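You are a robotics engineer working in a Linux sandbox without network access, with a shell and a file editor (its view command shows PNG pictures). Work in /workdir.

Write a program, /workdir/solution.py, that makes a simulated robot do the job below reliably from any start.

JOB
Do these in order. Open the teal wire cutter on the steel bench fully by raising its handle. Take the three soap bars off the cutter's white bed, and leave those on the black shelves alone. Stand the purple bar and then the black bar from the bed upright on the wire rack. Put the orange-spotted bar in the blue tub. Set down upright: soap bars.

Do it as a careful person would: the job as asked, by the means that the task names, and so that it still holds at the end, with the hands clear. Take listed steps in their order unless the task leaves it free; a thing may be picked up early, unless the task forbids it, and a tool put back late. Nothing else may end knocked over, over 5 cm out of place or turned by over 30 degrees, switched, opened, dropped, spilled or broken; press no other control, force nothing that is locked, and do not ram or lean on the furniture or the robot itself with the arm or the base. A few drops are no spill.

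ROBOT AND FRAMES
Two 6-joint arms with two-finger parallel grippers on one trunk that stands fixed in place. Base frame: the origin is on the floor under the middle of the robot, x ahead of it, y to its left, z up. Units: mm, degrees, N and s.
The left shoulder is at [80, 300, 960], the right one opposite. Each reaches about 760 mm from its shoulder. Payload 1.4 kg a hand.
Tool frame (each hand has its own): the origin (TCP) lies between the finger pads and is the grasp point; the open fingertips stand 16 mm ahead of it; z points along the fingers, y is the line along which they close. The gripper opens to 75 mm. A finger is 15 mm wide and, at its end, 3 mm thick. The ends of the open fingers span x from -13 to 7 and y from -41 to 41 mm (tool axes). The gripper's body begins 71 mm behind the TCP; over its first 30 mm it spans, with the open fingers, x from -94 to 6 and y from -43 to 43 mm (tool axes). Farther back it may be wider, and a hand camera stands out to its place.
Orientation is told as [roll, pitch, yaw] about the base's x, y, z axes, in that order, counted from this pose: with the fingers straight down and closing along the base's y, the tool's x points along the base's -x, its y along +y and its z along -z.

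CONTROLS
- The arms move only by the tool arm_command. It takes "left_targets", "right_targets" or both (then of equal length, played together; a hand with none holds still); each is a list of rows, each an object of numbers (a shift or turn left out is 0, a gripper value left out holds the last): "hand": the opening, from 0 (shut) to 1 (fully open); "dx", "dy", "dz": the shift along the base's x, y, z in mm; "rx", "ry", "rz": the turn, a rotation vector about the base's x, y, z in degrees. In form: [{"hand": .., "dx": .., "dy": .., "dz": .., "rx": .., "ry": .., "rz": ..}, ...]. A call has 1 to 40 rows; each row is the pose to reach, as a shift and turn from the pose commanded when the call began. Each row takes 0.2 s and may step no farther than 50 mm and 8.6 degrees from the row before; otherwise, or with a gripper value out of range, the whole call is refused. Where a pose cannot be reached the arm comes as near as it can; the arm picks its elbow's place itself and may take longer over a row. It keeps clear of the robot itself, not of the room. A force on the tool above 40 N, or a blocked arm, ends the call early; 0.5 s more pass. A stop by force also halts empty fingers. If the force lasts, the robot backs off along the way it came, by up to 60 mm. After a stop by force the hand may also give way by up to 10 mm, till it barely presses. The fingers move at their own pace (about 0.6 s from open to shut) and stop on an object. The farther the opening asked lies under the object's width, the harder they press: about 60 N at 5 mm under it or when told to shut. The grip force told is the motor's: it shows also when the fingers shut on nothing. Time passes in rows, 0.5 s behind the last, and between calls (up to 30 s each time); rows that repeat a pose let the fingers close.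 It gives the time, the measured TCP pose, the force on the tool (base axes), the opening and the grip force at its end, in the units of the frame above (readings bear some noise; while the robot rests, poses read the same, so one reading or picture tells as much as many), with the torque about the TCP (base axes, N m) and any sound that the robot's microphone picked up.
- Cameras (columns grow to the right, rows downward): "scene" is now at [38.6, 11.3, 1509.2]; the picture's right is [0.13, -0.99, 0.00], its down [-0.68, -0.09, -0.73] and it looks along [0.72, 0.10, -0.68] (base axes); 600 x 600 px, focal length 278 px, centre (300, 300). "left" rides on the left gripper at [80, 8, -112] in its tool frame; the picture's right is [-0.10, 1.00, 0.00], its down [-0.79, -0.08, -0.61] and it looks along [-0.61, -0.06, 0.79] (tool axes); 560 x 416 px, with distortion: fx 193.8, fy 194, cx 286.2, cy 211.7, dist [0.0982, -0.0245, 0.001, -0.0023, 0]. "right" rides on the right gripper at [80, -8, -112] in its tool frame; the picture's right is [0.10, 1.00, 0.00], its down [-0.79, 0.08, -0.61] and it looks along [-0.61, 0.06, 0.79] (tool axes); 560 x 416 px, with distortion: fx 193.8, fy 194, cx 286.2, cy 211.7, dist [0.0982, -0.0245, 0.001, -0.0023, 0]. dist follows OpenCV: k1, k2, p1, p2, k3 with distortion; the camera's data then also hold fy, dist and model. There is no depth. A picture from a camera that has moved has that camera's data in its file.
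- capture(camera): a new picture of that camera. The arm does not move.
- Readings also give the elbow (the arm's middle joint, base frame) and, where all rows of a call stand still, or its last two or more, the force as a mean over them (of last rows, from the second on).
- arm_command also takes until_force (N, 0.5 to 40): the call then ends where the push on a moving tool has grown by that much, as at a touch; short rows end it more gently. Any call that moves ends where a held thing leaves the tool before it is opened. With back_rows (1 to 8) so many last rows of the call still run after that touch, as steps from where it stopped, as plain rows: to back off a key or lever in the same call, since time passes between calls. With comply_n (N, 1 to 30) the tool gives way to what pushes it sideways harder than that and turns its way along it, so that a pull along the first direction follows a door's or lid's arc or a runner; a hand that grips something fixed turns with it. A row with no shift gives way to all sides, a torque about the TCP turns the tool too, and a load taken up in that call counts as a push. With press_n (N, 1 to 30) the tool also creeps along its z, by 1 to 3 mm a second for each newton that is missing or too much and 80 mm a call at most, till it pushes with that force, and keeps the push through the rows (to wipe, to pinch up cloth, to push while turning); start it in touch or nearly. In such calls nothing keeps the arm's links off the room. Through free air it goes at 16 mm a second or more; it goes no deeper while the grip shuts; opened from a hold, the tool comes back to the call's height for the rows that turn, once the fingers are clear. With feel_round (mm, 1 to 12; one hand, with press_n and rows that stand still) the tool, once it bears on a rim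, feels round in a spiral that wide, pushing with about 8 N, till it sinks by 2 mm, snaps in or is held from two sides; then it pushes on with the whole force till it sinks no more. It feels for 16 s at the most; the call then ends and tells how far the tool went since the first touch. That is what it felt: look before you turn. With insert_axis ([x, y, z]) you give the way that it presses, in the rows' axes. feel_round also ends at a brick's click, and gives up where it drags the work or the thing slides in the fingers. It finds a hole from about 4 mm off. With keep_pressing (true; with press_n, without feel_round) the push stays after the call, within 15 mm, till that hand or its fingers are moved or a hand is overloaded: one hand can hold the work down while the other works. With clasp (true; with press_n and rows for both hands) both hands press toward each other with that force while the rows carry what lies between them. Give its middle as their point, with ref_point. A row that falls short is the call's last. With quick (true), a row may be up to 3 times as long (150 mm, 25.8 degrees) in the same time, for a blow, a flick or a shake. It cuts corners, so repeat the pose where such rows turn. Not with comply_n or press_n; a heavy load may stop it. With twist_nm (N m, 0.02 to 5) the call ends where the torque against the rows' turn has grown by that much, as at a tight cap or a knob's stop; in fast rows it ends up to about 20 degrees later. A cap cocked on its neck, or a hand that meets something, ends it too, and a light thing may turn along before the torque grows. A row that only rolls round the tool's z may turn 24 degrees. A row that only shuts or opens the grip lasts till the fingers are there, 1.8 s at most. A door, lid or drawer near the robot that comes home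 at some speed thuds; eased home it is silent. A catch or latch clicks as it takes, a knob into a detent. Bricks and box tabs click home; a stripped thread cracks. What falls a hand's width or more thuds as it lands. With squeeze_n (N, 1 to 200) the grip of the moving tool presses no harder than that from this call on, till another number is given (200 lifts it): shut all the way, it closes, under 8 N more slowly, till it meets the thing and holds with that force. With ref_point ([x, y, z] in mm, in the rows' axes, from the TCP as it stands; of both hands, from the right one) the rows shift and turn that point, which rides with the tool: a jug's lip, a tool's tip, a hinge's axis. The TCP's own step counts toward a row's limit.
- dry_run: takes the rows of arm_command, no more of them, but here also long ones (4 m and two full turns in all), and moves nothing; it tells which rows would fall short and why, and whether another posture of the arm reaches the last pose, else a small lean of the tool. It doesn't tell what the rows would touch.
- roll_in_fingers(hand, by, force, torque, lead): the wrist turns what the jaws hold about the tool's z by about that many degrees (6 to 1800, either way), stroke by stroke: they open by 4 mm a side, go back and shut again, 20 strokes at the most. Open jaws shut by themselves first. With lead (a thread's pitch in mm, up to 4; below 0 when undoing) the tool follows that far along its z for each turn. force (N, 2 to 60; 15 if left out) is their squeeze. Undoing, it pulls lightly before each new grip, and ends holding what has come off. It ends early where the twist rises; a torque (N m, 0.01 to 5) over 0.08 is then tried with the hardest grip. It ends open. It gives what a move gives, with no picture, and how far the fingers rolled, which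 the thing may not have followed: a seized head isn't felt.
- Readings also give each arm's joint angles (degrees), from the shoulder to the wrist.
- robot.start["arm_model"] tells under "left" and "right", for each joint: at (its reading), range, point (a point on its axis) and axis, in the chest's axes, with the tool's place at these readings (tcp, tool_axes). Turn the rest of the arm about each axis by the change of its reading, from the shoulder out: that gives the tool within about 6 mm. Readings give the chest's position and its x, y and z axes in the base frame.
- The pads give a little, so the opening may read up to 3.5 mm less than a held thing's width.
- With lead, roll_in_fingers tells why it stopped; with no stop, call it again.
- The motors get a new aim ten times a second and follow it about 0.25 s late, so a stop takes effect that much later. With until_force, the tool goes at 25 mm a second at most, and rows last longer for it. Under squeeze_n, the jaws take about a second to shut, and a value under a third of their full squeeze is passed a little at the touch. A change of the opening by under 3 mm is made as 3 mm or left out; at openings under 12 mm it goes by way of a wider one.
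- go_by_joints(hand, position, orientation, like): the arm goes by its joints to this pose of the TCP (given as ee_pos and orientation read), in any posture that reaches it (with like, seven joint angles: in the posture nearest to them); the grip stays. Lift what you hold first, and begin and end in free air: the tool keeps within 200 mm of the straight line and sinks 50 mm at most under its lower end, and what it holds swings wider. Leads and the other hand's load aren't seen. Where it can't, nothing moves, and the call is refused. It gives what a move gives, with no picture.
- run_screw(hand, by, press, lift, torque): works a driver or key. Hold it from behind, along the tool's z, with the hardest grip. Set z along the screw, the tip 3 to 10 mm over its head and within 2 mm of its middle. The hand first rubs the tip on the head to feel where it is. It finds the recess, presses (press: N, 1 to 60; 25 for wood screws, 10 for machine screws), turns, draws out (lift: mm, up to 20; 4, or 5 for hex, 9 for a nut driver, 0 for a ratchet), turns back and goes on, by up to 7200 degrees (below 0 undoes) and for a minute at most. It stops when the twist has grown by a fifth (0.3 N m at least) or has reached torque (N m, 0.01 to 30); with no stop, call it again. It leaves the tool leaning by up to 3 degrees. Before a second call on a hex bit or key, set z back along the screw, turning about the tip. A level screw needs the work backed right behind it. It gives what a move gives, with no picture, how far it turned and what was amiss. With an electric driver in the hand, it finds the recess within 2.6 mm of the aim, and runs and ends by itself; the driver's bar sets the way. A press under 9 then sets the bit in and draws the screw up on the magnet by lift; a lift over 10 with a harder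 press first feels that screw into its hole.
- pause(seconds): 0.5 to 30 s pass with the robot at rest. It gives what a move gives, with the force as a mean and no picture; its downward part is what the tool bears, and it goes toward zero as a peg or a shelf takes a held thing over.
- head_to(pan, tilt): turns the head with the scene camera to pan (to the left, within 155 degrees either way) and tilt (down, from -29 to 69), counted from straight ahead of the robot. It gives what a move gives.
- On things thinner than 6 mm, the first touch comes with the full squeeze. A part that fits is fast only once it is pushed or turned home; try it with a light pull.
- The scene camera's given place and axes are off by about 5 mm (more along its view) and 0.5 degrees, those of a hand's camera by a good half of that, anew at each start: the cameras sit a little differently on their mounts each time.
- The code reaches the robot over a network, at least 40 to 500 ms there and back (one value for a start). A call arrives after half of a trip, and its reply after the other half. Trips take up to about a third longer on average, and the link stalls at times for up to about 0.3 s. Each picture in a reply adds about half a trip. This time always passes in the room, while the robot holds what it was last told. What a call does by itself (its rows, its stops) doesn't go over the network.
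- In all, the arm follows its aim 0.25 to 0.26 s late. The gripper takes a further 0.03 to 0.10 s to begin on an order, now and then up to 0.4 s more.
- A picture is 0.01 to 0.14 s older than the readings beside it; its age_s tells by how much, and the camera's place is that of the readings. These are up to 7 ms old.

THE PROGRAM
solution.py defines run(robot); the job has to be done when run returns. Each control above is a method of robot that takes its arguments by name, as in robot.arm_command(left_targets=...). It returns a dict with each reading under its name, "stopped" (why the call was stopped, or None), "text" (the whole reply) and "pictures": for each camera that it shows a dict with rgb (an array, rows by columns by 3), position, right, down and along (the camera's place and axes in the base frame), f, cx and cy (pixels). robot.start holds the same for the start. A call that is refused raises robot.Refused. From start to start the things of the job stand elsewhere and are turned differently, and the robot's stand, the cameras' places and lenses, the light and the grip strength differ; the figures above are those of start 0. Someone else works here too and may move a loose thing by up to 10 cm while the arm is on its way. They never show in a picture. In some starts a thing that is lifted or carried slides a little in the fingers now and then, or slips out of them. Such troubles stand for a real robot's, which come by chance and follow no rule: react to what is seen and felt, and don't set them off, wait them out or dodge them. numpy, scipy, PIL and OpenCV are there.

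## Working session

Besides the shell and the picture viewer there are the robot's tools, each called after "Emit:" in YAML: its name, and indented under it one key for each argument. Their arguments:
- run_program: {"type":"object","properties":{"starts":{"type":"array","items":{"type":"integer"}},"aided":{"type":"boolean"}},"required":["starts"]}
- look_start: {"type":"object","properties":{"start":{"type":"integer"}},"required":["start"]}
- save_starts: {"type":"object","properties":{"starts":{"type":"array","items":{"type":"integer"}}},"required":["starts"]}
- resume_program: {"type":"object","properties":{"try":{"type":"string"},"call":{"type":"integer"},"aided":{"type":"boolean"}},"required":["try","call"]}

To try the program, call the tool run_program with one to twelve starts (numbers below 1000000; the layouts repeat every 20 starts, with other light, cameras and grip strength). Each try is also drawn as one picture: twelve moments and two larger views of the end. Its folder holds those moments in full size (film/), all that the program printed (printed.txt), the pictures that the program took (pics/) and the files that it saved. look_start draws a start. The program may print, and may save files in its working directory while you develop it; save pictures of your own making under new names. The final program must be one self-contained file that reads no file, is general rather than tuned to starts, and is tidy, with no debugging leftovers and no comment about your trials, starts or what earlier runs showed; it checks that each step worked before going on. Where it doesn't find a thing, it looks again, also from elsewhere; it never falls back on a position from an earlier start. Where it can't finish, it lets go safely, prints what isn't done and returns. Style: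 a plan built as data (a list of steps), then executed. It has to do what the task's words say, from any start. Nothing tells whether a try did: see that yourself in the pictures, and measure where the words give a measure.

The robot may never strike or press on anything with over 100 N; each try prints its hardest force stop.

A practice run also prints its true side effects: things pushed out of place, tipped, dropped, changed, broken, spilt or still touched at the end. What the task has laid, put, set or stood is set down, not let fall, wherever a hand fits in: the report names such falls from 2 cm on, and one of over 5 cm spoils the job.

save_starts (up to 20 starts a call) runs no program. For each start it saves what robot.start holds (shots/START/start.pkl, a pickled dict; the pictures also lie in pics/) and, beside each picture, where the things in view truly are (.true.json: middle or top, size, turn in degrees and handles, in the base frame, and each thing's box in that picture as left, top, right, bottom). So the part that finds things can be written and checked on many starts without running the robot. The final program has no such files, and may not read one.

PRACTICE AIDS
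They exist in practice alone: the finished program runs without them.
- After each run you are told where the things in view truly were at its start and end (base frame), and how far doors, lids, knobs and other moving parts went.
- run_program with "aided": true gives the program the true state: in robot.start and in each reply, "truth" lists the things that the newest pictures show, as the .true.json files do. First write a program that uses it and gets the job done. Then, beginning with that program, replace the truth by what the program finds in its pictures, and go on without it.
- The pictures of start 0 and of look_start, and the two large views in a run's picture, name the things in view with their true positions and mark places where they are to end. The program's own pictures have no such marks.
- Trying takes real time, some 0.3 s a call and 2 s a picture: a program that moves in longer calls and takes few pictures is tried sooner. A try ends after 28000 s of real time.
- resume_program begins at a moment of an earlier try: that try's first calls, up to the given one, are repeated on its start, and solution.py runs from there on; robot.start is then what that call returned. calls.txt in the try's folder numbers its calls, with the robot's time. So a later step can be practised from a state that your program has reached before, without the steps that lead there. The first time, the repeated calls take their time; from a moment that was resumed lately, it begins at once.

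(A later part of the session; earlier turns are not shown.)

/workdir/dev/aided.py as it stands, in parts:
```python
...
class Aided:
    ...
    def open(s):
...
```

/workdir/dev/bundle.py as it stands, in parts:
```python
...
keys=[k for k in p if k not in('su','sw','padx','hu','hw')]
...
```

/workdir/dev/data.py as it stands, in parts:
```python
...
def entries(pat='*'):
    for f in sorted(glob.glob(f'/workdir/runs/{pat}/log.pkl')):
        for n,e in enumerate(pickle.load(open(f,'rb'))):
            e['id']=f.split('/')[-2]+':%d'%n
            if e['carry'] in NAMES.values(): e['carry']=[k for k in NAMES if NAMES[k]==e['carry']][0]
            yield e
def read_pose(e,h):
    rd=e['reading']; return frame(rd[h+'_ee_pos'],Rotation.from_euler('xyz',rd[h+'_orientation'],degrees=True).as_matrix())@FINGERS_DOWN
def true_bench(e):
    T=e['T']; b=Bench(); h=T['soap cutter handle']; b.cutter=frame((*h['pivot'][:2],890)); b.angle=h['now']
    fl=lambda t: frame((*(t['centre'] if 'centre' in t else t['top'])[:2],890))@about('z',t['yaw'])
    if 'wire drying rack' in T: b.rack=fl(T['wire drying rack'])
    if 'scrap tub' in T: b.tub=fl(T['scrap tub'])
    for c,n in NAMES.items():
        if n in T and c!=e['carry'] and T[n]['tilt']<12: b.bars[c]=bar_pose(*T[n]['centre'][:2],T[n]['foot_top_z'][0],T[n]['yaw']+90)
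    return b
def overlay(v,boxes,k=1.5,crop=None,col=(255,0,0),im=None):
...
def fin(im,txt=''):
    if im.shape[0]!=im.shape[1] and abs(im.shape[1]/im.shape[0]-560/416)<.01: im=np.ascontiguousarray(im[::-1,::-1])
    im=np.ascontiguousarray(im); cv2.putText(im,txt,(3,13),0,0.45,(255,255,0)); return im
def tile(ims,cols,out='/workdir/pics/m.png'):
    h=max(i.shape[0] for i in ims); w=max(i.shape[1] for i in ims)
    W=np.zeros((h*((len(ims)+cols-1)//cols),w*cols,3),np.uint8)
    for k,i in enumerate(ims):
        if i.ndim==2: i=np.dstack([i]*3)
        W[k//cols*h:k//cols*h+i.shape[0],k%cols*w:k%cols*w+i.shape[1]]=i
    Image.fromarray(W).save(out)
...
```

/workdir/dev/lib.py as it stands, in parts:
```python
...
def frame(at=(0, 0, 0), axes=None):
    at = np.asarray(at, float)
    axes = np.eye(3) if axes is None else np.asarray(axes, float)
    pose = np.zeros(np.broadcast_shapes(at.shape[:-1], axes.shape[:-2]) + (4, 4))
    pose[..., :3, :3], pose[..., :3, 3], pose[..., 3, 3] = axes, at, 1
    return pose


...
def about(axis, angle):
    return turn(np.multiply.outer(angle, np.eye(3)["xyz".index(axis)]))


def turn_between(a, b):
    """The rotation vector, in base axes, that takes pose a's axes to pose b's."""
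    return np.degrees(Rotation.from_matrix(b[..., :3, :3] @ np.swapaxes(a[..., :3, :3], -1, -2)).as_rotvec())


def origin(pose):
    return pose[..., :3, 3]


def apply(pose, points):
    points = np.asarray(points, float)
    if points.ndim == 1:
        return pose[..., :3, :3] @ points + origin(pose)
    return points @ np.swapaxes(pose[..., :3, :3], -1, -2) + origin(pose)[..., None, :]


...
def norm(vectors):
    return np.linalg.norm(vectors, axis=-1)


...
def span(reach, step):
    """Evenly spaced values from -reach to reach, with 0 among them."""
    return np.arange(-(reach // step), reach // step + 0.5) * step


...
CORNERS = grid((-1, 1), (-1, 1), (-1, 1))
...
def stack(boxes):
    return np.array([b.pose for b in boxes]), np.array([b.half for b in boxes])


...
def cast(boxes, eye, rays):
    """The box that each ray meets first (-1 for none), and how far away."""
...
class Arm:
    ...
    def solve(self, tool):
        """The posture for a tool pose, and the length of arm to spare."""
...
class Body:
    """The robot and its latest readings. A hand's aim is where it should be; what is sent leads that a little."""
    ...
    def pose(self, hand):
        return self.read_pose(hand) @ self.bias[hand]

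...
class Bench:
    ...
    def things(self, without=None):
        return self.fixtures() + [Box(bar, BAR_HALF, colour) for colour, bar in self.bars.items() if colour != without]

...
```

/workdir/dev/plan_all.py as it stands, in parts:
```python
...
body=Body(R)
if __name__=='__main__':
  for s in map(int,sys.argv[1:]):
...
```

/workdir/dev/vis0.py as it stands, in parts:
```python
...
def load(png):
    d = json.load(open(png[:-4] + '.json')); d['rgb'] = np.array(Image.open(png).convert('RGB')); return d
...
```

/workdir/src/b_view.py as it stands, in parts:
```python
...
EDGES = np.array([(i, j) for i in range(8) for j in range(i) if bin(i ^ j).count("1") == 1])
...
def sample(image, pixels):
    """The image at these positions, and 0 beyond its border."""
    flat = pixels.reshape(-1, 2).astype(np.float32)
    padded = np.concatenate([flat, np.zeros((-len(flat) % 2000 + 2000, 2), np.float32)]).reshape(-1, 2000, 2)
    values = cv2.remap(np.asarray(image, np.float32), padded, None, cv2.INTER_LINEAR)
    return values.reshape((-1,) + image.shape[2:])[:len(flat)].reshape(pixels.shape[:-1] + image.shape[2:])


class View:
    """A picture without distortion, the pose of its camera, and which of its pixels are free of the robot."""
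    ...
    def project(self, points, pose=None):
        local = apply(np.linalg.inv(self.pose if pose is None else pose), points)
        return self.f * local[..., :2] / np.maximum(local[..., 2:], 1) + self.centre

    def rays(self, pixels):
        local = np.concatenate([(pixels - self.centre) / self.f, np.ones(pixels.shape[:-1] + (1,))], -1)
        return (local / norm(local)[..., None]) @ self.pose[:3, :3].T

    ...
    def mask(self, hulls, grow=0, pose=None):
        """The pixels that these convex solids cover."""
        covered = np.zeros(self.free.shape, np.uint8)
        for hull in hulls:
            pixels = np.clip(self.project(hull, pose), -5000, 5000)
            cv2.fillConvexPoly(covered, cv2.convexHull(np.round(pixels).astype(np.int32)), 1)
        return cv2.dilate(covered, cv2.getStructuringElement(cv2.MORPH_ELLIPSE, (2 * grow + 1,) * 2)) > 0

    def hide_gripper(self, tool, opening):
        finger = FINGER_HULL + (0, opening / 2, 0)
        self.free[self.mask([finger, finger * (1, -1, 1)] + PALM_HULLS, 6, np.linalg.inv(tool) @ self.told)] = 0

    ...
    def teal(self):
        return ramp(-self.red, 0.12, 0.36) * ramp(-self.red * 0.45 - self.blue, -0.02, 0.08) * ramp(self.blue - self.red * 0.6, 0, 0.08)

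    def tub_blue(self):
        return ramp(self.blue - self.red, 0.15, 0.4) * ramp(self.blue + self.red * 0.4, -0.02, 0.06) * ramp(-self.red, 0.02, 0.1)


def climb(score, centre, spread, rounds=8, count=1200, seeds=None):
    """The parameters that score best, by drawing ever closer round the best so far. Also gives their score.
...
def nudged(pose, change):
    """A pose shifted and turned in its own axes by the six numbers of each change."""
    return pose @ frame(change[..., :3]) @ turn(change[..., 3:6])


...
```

View /workdir/pics/m.png

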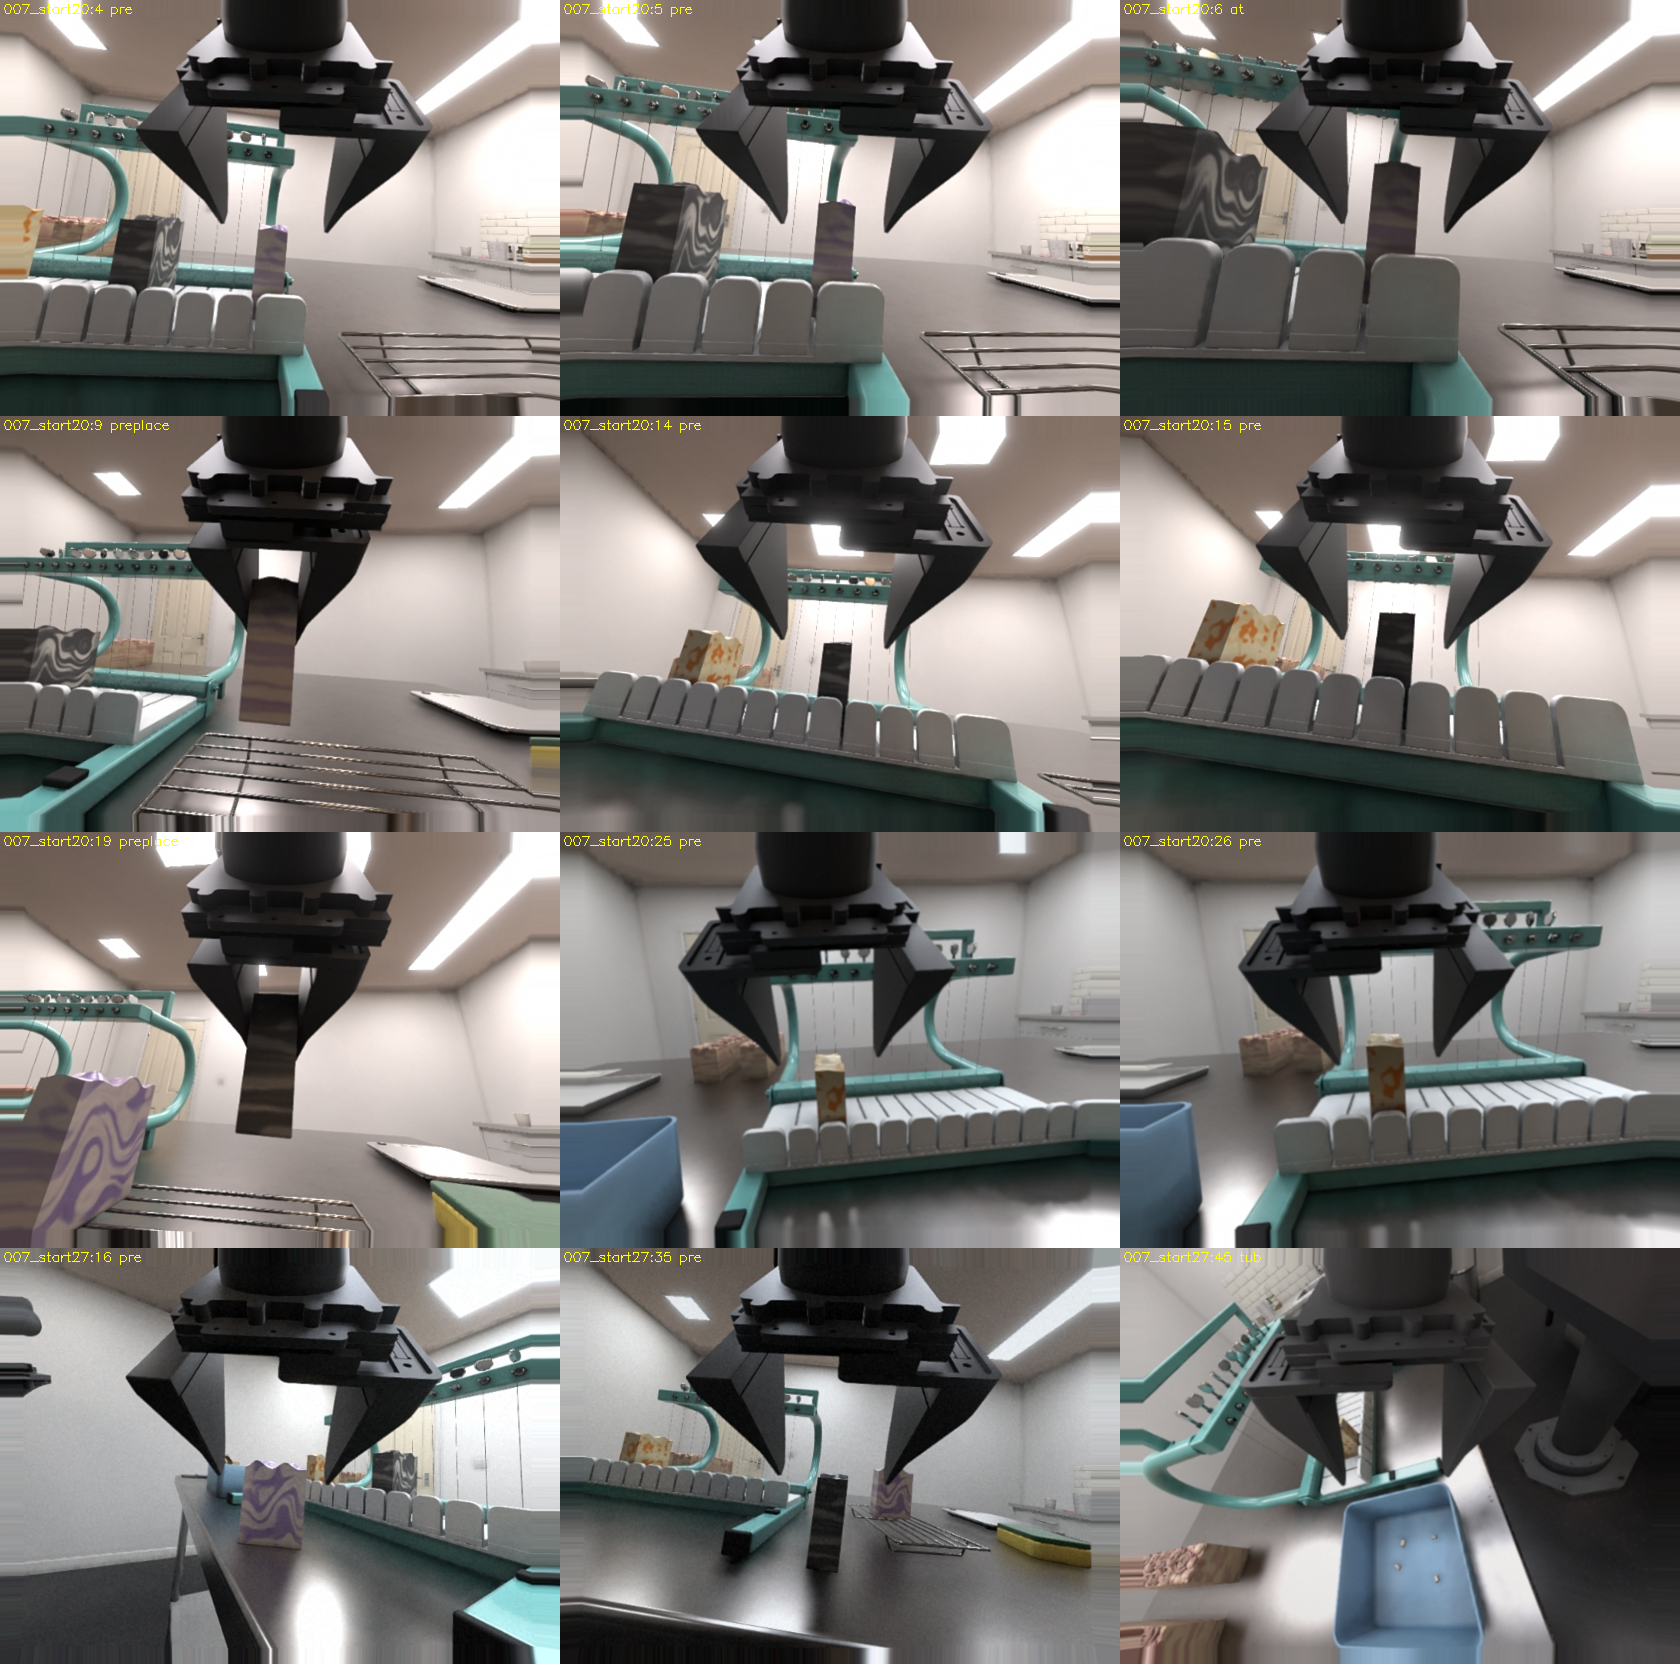

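```bash
cd /workdir && cat dev/bundle.py | head -50; cat dev/t_hand.py; OMP_NUM_THREADS=1 python3 - <<'E'
import sys; sys.path.insert(0,'dev')
from data import *
for e in entries('007_start20'):
    if e['id'].endswith(':14'):
        print(e['seen'])
        for k in e['seen']:
            if k in e['T']: print(e['T'][k])
        print({k:v for k,v in e['pic'].items() if k!='rgb'})
        print(e['reading'].keys())
E
```

```text
import sys; sys.path.insert(0,'dev')
from fit0 import *
import fit0
from scipy.optimize import least_squares
O=np.array([700,100,890.])
bars=[]
for (x,y,yaw) in((605,-56,-2),(605,56,2),(605,200,0)):
    bars+=shift([box((-32,-15,33),(32,15,119),'soap')],np.array([x,y,890.]),yaw)
bars+=shift([box((-77,-77,0),(77,77,80),'tub')],np.array([500,410,890.]))
L=[('003','013_left',50),('003','015_left',50),('003','018_left',50),('003','020_left',50),('003','031_right',50),('003','034_right',50),('003','023_left',50),
('004','012_right',50),('004','021_left',50),('004','026_left',50),('004','048_left',76.4),('004','051_left',76.4),('004','054_left',76.4),('004','057_left',76.4),('004','059_left',76.4),('004','062_left',76.4),('004','070_right',76.4),('004','075_right',76.4),('004','077_right',76.4),('004','008_scene',50),('004','066_scene',76.4),('003','006_scene',50)]
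V=[]
p=dict(PAR)
try: p.update(json.load(open('dev/par.json')))
except: pass
for r,f,a in L:
    v=View(load(f'runs/{r}_start9/pics/{f}.png')); v.pos0,v.R0,v.ang,v.name=v.pos.copy(),v.R.copy(),a,f
    B=shift(cutter(p,a),O)+bars
    if 'scene' not in f:
        v.valid&=~grip_mask(v,f.split('_')[1],75); g=coarse(v,B)
    v.x,n,fr,_=refine(v,B,v.pos0,v.R0); V.append(v)
keys=[k for k in p if k not in('su','sw','padx','hu','hw')]
fit0.EXTRA[0]=True
for it,reach in enumerate((5,4,3,2.5,2)):
    M=[match(v,shift(cutter(p,v.ang),O)+bars,reach) for v in V]
    def res(z):
        q=dict(p); q.update(zip(keys,z[:len(keys)])); Bs={a:shift(cutter(q,a),O) for a in(50,76.4)}; out=[]
        for k,(v,m) in enumerate(zip(V,M)):
            x=z[len(keys)+6*k:][:6]; moved(v,v.pos0,v.R0,x)
            out+=[soft(((v.project(place(Bs[v.ang],m[0],m[1]))-m[2])*m[3]).sum(1),max(.6,reach/4))*m[4]*.6,x[:3]/8,x[3:]/4]
        return np.concatenate(out+[(z[:len(keys)]-[PAR[k] for k in keys])/10])
    z=least_squares(res,np.r_[[p[k] for k in keys],np.concatenate([v.x for v in V])],max_nfev=12).x
    res(z); p.update(zip(keys,z[:len(keys)]))
    for k,v in enumerate(V): v.x=z[len(keys)+6*k:][:6]
print({k:round(float(x),1) for k,x in p.items()}); json.dump(p,open('dev/par.json','w'))
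for v in V:
    s=1 if 'left' in v.name else -1
    C=np.array([[-0.098*s,0.9952,0],[-0.7864,-0.0775*s,-0.6124],[-0.6099,-0.06*s,0.7906]]).T
    tc=C.T@(-np.array([80,8*s,-112]))
    print(v.name,v.x.round(1),'tcp err',(v.pos+v.R@tc-v.pos0-v.R0@tc).round(1),'rot tool',(C@v.R0.T@v.x[3:]).round(1))
tile([draw(V[i],shift(cutter(p,V[i].ang),O)+bars,k=1.7) for i in(2,3,18,5)],2,'pics/m.png')
from data import *
ims=[];rows=[]
for e in entries(sys.argv[1]):
    if e['cam']=='scene' or e['tag'] not in sys.argv[2].split(','): continue
    h=e['cam']; v=View(e['pic']); b=true_bench(e); tool=read_pose(e,h); v.hide_gripper(tool,e['reading'][h+'_grip_width'])
    if e['carry']: v.free[v.mask([apply(frame((12,0,0))@about('y',-35),CORNERS*(45,18,60))],8,np.linalg.inv(tool)@v.told)]=0
    t=time.time(); r=find_hand(v,tool,np.eye(4),b.things())
    if r is None: print(e['id'],e['tag'],'none'); continue
    print(e['id'],h[0],e['tag'].ljust(8),tool[:3,:3]@origin(r[0]),tool[:3,:3]@turn_between(np.eye(4),r[0]),'q %.2f n %d'%r[1:],'%.1fs'%(time.time()-t))
    rows.append((r[1],fin(overlay(v,b.things(),1),e['id']+' q%.2f'%r[1])))
rows.sort(key=lambda r:r[0]); tile([r[1] for r in rows[:6]],3)
['soap cutter handle', 'lavender soap bar', 'wire drying rack', 'charcoal soap bar', 'orange-spotted soap bar', 'scrap tub', 'wire soap cutter', 'fourth wire peg', 'fifth wire peg', 'third wire peg', 'sixth wire peg', 'second wire peg', 'seventh wire peg', 'eighth wire peg', 'ninth wire peg', 'tenth wire peg']
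{'name': 'soap cutter handle', 'centre': [759.0, 100.0, 1039.0], 'handles': [[751.0, 100.0, 1180.0]], 'moves': 'turns', 'axis': [0.0, 1.0, 0.0], 'pivot': [700.0, 100.0, 931.0], 'now': 86.0, 'shut_open': [0.0, 74.0]}
{'name': 'lavender soap bar', 'centre': [552.0, -191.0, 953.0], 'size': [28.0, 63.0, 84.0], 'yaw': -88.0, 'tilt': 0, 'foot_top_z': [912.0, 995.0]}
{'name': 'wire drying rack', 'centre': [554.0, -253.0, 901.0], 'size': [253.0, 114.0, 22.0], 'yaw': 93.0, 'tilt': 0, 'foot_top_z': [890.0, 912.0]}
{'name': 'charcoal soap bar', 'centre': [605.0, 55.0, 965.0], 'size': [28.0, 63.0, 84.0], 'yaw': 92.0, 'tilt': 0, 'foot_top_z': [923.0, 1006.0]}
{'name': 'orange-spotted soap bar', 'centre': [605.0, 200.0, 965.0], 'size': [28.0, 63.0, 84.0], 'yaw': 90.0, 'tilt': 0, 'foot_top_z': [923.0, 1006.0]}
{'name': 'scrap tub', 'centre': [500.0, 410.0, 930.0], 'size': [150.0, 150.0, 80.0], 'yaw': 90.0, 'tilt': 0, 'foot_top_z': [890.0, 970.0]}
{'name': 'wire soap cutter', 'centre': [574.0, 100.0, 922.0], 'size': [398.0, 278.0, 64.0], 'yaw': 90.0, 'tilt': 0, 'foot_top_z': [890.0, 954.0]}
{'name': 'fourth wire peg', 'centre': [703.0, 48.0, 1142.0], 'handles': [[703.0, 48.0, 1142.0]], 'moves': 'turns', 'axis': [0.07, 0.0, -1.0], 'pivot': [704.0, 48.0, 1126.0], 'now': -0.0, 'shut_open': [0.0, 360.0]}
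{'name': 'fifth wire peg', 'centre': [703.0, 77.0, 1142.0], 'handles': [[703.0, 77.0, 1142.0]], 'moves': 'turns', 'axis': [0.07, 0.0, -1.0], 'pivot': [704.0, 77.0, 1126.0], 'now': 0.0, 'shut_open': [0.0, 360.0]}
{'name': 'third wire peg', 'centre': [703.0, 20.0, 1142.0], 'handles': [[703.0, 20.0, 1142.0]], 'moves': 'turns', 'axis': [0.07, 0.0, -1.0], 'pivot': [704.0, 20.0, 1126.0], 'now': -0.0, 'shut_open': [0.0, 360.0]}
{'name': 'sixth wire peg', 'centre': [703.0, 105.0, 1142.0], 'handles': [[703.0, 105.0, 1142.0]], 'moves': 'turns', 'axis': [0.07, 0.0, -1.0], 'pivot': [704.0, 105.0, 1126.0], 'now': 0.0, 'shut_open': [0.0, 360.0]}
{'name': 'second wire peg', 'centre': [703.0, -9.0, 1142.0], 'handles': [[703.0, -9.0, 1142.0]], 'moves': 'turns', 'axis': [0.07, 0.0, -1.0], 'pivot': [704.0, -9.0, 1126.0], 'now': -0.0, 'shut_open': [0.0, 360.0]}
{'name': 'seventh wire peg', 'centre': [703.0, 134.0, 1142.0], 'handles': [[703.0, 134.0, 1142.0]], 'moves': 'turns', 'axis': [0.07, 0.0, -1.0], 'pivot': [704.0, 134.0, 1126.0], 'now': -0.0, 'shut_open': [0.0, 360.0]}
{'name': 'eighth wire peg', 'centre': [703.0, 163.0, 1142.0], 'handles': [[703.0, 163.0, 1142.0]], 'moves': 'turns', 'axis': [0.07, 0.0, -1.0], 'pivot': [704.0, 163.0, 1126.0], 'now': -0.0, 'shut_open': [0.0, 360.0]}
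{'name': 'ninth wire peg', 'centre': [703.0, 191.0, 1142.0], 'handles': [[703.0, 191.0, 1142.0]], 'moves': 'turns', 'axis': [0.07, 0.0, -1.0], 'pivot': [704.0, 191.0, 1126.0], 'now': 0.0, 'shut_open': [0.0, 360.0]}
{'name': 'tenth wire peg', 'centre': [703.0, 220.0, 1142.0], 'handles': [[703.0, 220.0, 1142.0]], 'moves': 'turns', 'axis': [0.07, 0.0, -1.0], 'pivot': [704.0, 220.0, 1126.0], 'now': -0.0, 'shut_open': [0.0, 360.0]}
{'position': array([389.5,  37.4, 971.6]), 'right': array([-0.1,  1. , -0.1]), 'down': array([-0.3,  0.1,  1. ]), 'along': array([1. , 0.1, 0.3]), 'f': 193.8, 'cx': 286.2, 'cy': 211.7, 'fy': 194.0, 'dist': array([ 0.1, -0. ,  0. , -0. ,  0. ]), 'model': 'radial', 'age_s': 0.042}
dict_keys(['stopped', 'clock', 'left_ee_pos', 'left_orientation', 'left_wrist_force', 'left_wrist_torque', 'left_grip_width', 'left_finger_force', 'left_joint angles', 'left_elbow', 'right_ee_pos', 'right_orientation', 'right_wrist_force', 'right_wrist_torque', 'right_grip_width', 'right_finger_force', 'right_joint angles', 'right_elbow', "right joints allow a turn about the tool's z of", 'chest position', 'chest axes', 'head pan, tilt'])
```

```bash
cd /workdir && cp src/b_view.py dev/b_view_old.py && cat > dev/w1.py <<'E'
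from data import *
LOOKS = {"teal": 1, "handle": 1, "arch": 1, "tub": 2, "white": 3, "black": 4, "purple": 5, "orange": 6}
class Outline:
    def __init__(self, view, boxes, reach, of=None):
        self.view = view
        solid = [b for b in boxes if b.kind in LOOKS]
        eye, found = origin(view.pose), []
        for n, b in enumerate(solid):
            if b.kind != "arch" and (of is None or b.kind in of):
                corners = apply(b.pose, CORNERS * b.half)
                for start, end in corners[EDGES]:
                    length = norm(end - start)
                    count = math.ceil(length / 6)
                    found += [[n, *(start + t * (end - start)), *((end - start) / count)] for t in (np.arange(count) + 0.5) / count]
        found = np.array(found)
        parts, points, ways = found[:, 0].astype(int), found[:, 1:4], found[:, 4:]
        pixels = view.project(points)
        along = view.project(points + ways) - pixels
        weights = norm(along) + 1e-9
        along /= weights[:, None]
        out = along[:, ::-1] * (1, -1)
        looks = np.array([LOOKS[b.kind] for b in solid] + [0])
        sides = np.array([cast(solid, eye, view.rays(pixels + step * out))[0] for step in (-1.2, 1.2)])
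        keep = (looks[sides[0]] != looks[sides[1]]) & (sides == parts).any(0) & (sample(view.free, pixels) > 0.9)
        keep &= (cast(solid, eye, view.rays(pixels))[1] > norm(points - eye) - 2) & ((points - eye) @ view.pose[:3, 2] > 30)
        self.points, self.parts, self.pixels, self.out = points[keep], parts[keep], pixels[keep], out[keep]
        self.kinds = np.array([b.kind for b in solid])[self.parts]
        self.weights = np.minimum(weights[keep], 8)
        sides = looks[sides[:, keep]]
        self.reach = reach
        offsets = span(reach + 3, 0.5)
        lines = (self.pixels[:, None, None] + offsets[:, None, None] * self.out[:, None, None]
                 + np.array([-3, -1, 1, 3])[:, None] * along[keep][:, None, None])
        tones = sample(np.dstack([view.light / 0.3, view.red / 0.16, view.blue / 0.16]), lines).mean(2)
        step = norm(tones[:, 8:-4] - tones[:, 4:-8]).astype(np.float32)
        sharp = np.tanh(1.5 * step) * (step / (cv2.dilate(step, np.ones((1, 9))) + 1e-3)) ** 4
        hues = sample(np.dstack([view.teal(), view.tub_blue()]), lines).mean(2)
        wanted = np.stack([(sides[0] == k) * 1.0 - (sides[1] == k) for k in (1, 2)], -1)
        agree = ((hues[:, :-12] - hues[:, 12:]) * wanted[:, None]).sum(-1)
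        tinted = np.abs(wanted).sum(1)[:, None] > 0
        profile = sharp * np.where(tinted, 0.25 + 0.75 * np.clip(agree / 0.5, -0.33, 1), 0.7)
        free = cv2.erode(sample(view.free, lines).min(2), np.ones((1, 13)))[:, 6:-6]
        self.profile = np.where(free > 0.9, profile, 0.15).astype(np.float32)
        self.levels = {}

    def fits(self, pixels, slack):
        if slack not in self.levels:
            wide = cv2.dilate(self.profile, np.ones((1, 2 * round(slack) + 1)))
            self.levels[slack] = cv2.GaussianBlur(wide, (8 * math.ceil(slack) + 1, 1), 1.2 * slack)
        level = self.levels[slack]
        off = np.einsum("...ij,ij->...i", pixels - self.pixels, self.out)
        return sample(level, np.stack([2 * (off + self.reach), 0 * off + np.arange(len(level))], -1))

def find_hand2(view, tool, boxes, fit=np.zeros(6), doubt=np.array([10, 10, 6, 3, 3, 3.]),w=0.002):
    mount = np.linalg.inv(tool) @ view.told
    for spread, reach, coarse in ((1, 45, 5), (0.5, 25, 3), (0.2, 10, 1.5)):
        view.pose = nudged(tool, fit) @ mount
        edges = Outline(view, boxes, reach)
        if len(edges.points) < 25: return None
        def score(drawn, fineness):
            pixels = view.project(edges.points, nudged(tool, drawn) @ mount)
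            return edges.fits(pixels, coarse ** (1 - fineness) * 0.8 ** fineness) @ edges.weights / edges.weights.sum() - w * ((drawn / doubt) ** 2).sum(1)
        fit, quality = climb(score, fit, spread * doubt, 9, 900)
    view.pose = nudged(tool, fit) @ mount
    return nudged(np.eye(4), fit), quality, len(edges.points)
def prep(e):
    h=e['cam']; v=View(e['pic']); tool=read_pose(e,h); v.hide_gripper(tool,e['reading'][h+'_grip_width'])
    if e['carry']: v.free[v.mask([apply(frame((12,0,0))@about('y',-35),CORNERS*(45,18,60))],8,np.linalg.inv(tool)@v.told)]=0
    return v,tool,true_bench(e)
if __name__=='__main__':
    rows=[]; body=Body(type('R',(),dict(start=pickle.load(open('/workdir/shots/0/start.pkl','rb')))))
    for e in entries(sys.argv[1]):
        if e['cam']=='scene' or e['tag'] not in sys.argv[2].split(','): continue
        h=e['cam']; v,tool,b=prep(e)
        t=time.time(); r=find_hand2(v,tool,b.things())
        if r is None: print(e['id'],e['tag'],'none'); continue
        arm=body.arms[h]; dq=arm.solve(tool@r[0])[0]-arm.solve(tool)[0]
        print(e['id'][4:],h[0],e['tag'].ljust(6),tool[:3,:3]@origin(r[0]),tool[:3,:3]@turn_between(np.eye(4),r[0]),'dq',dq,'q %.2f n %d'%r[1:],'%.1fs'%(time.time()-t))
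        rows.append((r[1],fin(overlay(v,b.things(),1),e['id']+' q%.2f'%r[1])))
    rows.sort(key=lambda r:r[0]); tile([r[1] for r in rows[:6]],3)
E
cd dev && OMP_NUM_THREADS=1 python3 w1.py '007*' handle,pre
```

```text
start20:1 l handle [-4.6 -1.2  3.7] [-0.9  0.4  0.4] dq [-0.4 -0.8 -0.4  1.6 -0.6 -1.1] q 0.48 n 421 0.7s
start20:2 l handle [-5.1 -2.1  3.7] [-1.   0.3 -0.1] dq [-0.3 -0.9 -0.1  1.3  0.1 -1.1] q 0.46 n 369 0.6s
start20:4 r pre    [-1.4  1.5 -2.3] [ 0.  -0.8  0.4] dq [ 0.3 -0.7  2.2 -2.5  0.2 -0.5] q 0.54 n 323 0.6s
start20:5 r pre    [-3.4  2.3 -1. ] [-0.1 -0.2  0. ] dq [ 0.5 -0.5  1.2 -0.7  0.5  0.1] q 0.50 n 214 0.4s
start20:14 r pre    [-6.6  1.7 -0.2] [-0.5  0.3  0.2] dq [ 0.7 -0.6  0.6  0.7  0.5  0.2] q 0.42 n 523 0.8s
start20:15 r pre    [-3.3  1.7 -2. ] [-0.5 -0.  -0.1] dq [ 0.5 -0.   0.5 -0.2  0.7 -0.1] q 0.55 n 241 0.5s
start20:25 l pre    [-9.3 -4.1  1.3] [-1.1  0.1  0.1] dq [-0.5 -2.   2.3 -0.3  0.4 -1.2] q 0.59 n 501 0.8s
start20:26 l pre    [-10.5  -6.    1.1] [-0.9 -0.1  0. ] dq [-0.8 -2.4  3.2 -1.   0.  -1.2] q 0.53 n 413 0.7s
start23:1 r handle [-6.1 -2.8 10.8] [ 2.5 -2.  -3.1] dq [ 0.9 -1.9  2.  -2.   3.7  2.8] q 0.49 n 432 0.7s
start23:2 r handle [-7.4  6.3  8.9] [ 1.4 -3.3 -4.6] dq [ 2.7 -2.1  4.1 -5.2  7.2  1.5] q 0.44 n 266 0.5s
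start23:4 r handle [-6.8 -2.6 11. ] [ 2.6 -2.  -3. ] dq [ 0.9 -2.   2.2 -2.1  3.7  2.8] q 0.47 n 421 0.7s
start23:5 r handle [-7.5  5.1  8.9] [ 1.6 -3.4 -4.4] dq [ 2.4 -2.2  4.4 -5.5  6.7  1.7] q 0.43 n 263 0.5s
start23:7 r handle [-6.6 -1.7 10.9] [ 2.6 -2.  -3. ] dq [ 1.  -2.   2.2 -2.2  3.8  2.8] q 0.47 n 426 0.7s
start23:8 r handle [-7.  6.  9.] [ 1.5 -3.3 -4.4] dq [ 2.6 -2.1  4.1 -5.3  6.9  1.6] q 0.44 n 267 0.5s
start23:10 r handle [-5.6 -2.9 10.7] [ 2.6 -2.  -3.1] dq [ 0.9 -1.8  2.1 -2.2  3.8  2.8] q 0.45 n 411 0.7s
start23:11 r handle [-14.1   2.    9.1] [ 2.1 -4.2 -3.3] dq [ 1.6 -3.6  7.1 -7.6  4.8  2. ] q 0.46 n 315 0.5s
start23:13 r handle [-3.  -0.6  8.6] [ 2.2 -2.2 -4.3] dq [ 1.7 -1.2  2.  -2.8  5.7  2.5] q 0.44 n 406 0.6s
start23:14 r handle [-15.4   1.4   8.7] [ 2.3 -4.5 -2.5] dq [ 1.2 -3.9  8.1 -8.6  3.6  2.2] q 0.42 n 309 0.5s
start23:16 r handle [-5.1 -3.3 10.1] [ 2.8 -2.  -3.2] dq [ 0.8 -1.7  2.3 -2.5  3.7  3. ] q 0.45 n 394 0.6s
start23:17 r handle [-2.8  2.3  8.5] [ 2.  -1.9 -3.2] dq [ 1.5 -1.2  2.  -2.7  4.6  2.2] q 0.44 n 282 0.5s
start23:19 r handle [-5.5 -0.8  8.9] [ 1.9 -2.5 -3.6] dq [ 1.3 -1.6  2.4 -2.8  4.7  2.5] q 0.48 n 436 0.7s
start23:20 r handle [-8.   8.4  8.5] [ 0.8 -3.6 -4.6] dq [ 2.8 -2.3  4.8 -5.8  7.3  1.4] q 0.44 n 292 0.5s
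start27:1 l handle [  2.7   1.9 -16.4] [ 3.6  3.4 -0.3] dq [ 0.3  1.  -0.8  2.6  0.2  3.4] q 0.46 n 517 0.9s
start27:2 l handle [  1.   -4.2 -18.1] [ 4.2  2.8 -0.1] dq [-0.7  0.7  0.5  0.9 -0.9  4. ] q 0.36 n 434 0.7s
start27:4 l handle [  8.7   2.6 -18.1] [3.3 3.8 0.7] dq [ 0.1  2.2 -2.9  4.  -0.7  3.2] q 0.46 n 263 0.5s
start27:5 l handle [  8.3  -1.5 -18.8] [3.5 3.6 0.7] dq [-0.4  2.3 -3.   3.7 -1.1  3.5] q 0.50 n 185 0.4s
start27:7 l pre    [ 0.3  2.  -9.1] [ 5.4  1.5 -1.1] dq [-0.2  1.2 -1.4  2.1 -0.4  4.4] q 0.47 n 356 0.6s
start27:8 l pre    [-0.3  0.9 -9.3] [ 5.3  1.2 -1.5] dq [-0.2  1.1 -1.   1.5  0.1  4.7] q 0.47 n 233 0.4s
start27:16 r pre    [ 1.2  1.5 -8.4] [-2.2  0.3 -1.5] dq [ 0.8  1.4 -1.7  2.   2.7 -0.1] q 0.47 n 483 0.8s
start27:17 r pre    [ 4.3  0.7 -9.5] [-2.3  0.1 -1.7] dq [ 0.5  2.  -2.7  2.3  2.8 -0.3] q 0.50 n 368 0.6s
start27:26 l pre    [ 0.2  1.8 -7.3] [ 4.8  2.1 -1.2] dq [-0.4  1.6 -2.2  2.9 -1.   4. ] q 0.48 n 441 0.7s
start27:27 l pre    [-4.7  0.4 -5. ] [ 4.4  3.4 -1.9] dq [-0.4  1.1 -3.2  5.6 -0.1  3.7] q 0.46 n 309 0.5s
start27:35 r pre    [ 4.4 -1.6 -2.2] [-1.7  0.2 -1.2] dq [ 0.1  1.6 -1.9  1.4  1.8 -0.3] q 0.53 n 641 1.0s
start27:36 r pre    [ 0.1 -1.1 -0.7] [-1.8  0.5 -0.9] dq [ 0.4  0.9 -1.7  2.2  1.7 -0.2] q 0.52 n 469 0.8s
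start27:46 l pre    [-1.8  2.  -6.7] [ 3.3  2.2 -1.5] dq [-0.3  1.  -1.5  2.7 -0.7  3.5] q 0.52 n 419 0.7s
start27:47 l pre    [-0.8  1.7 -5.9] [ 3.1  2.8 -1.8] dq [-0.1  1.7 -3.4  4.5 -0.1  3.5] q 0.52 n 275 0.5s
```

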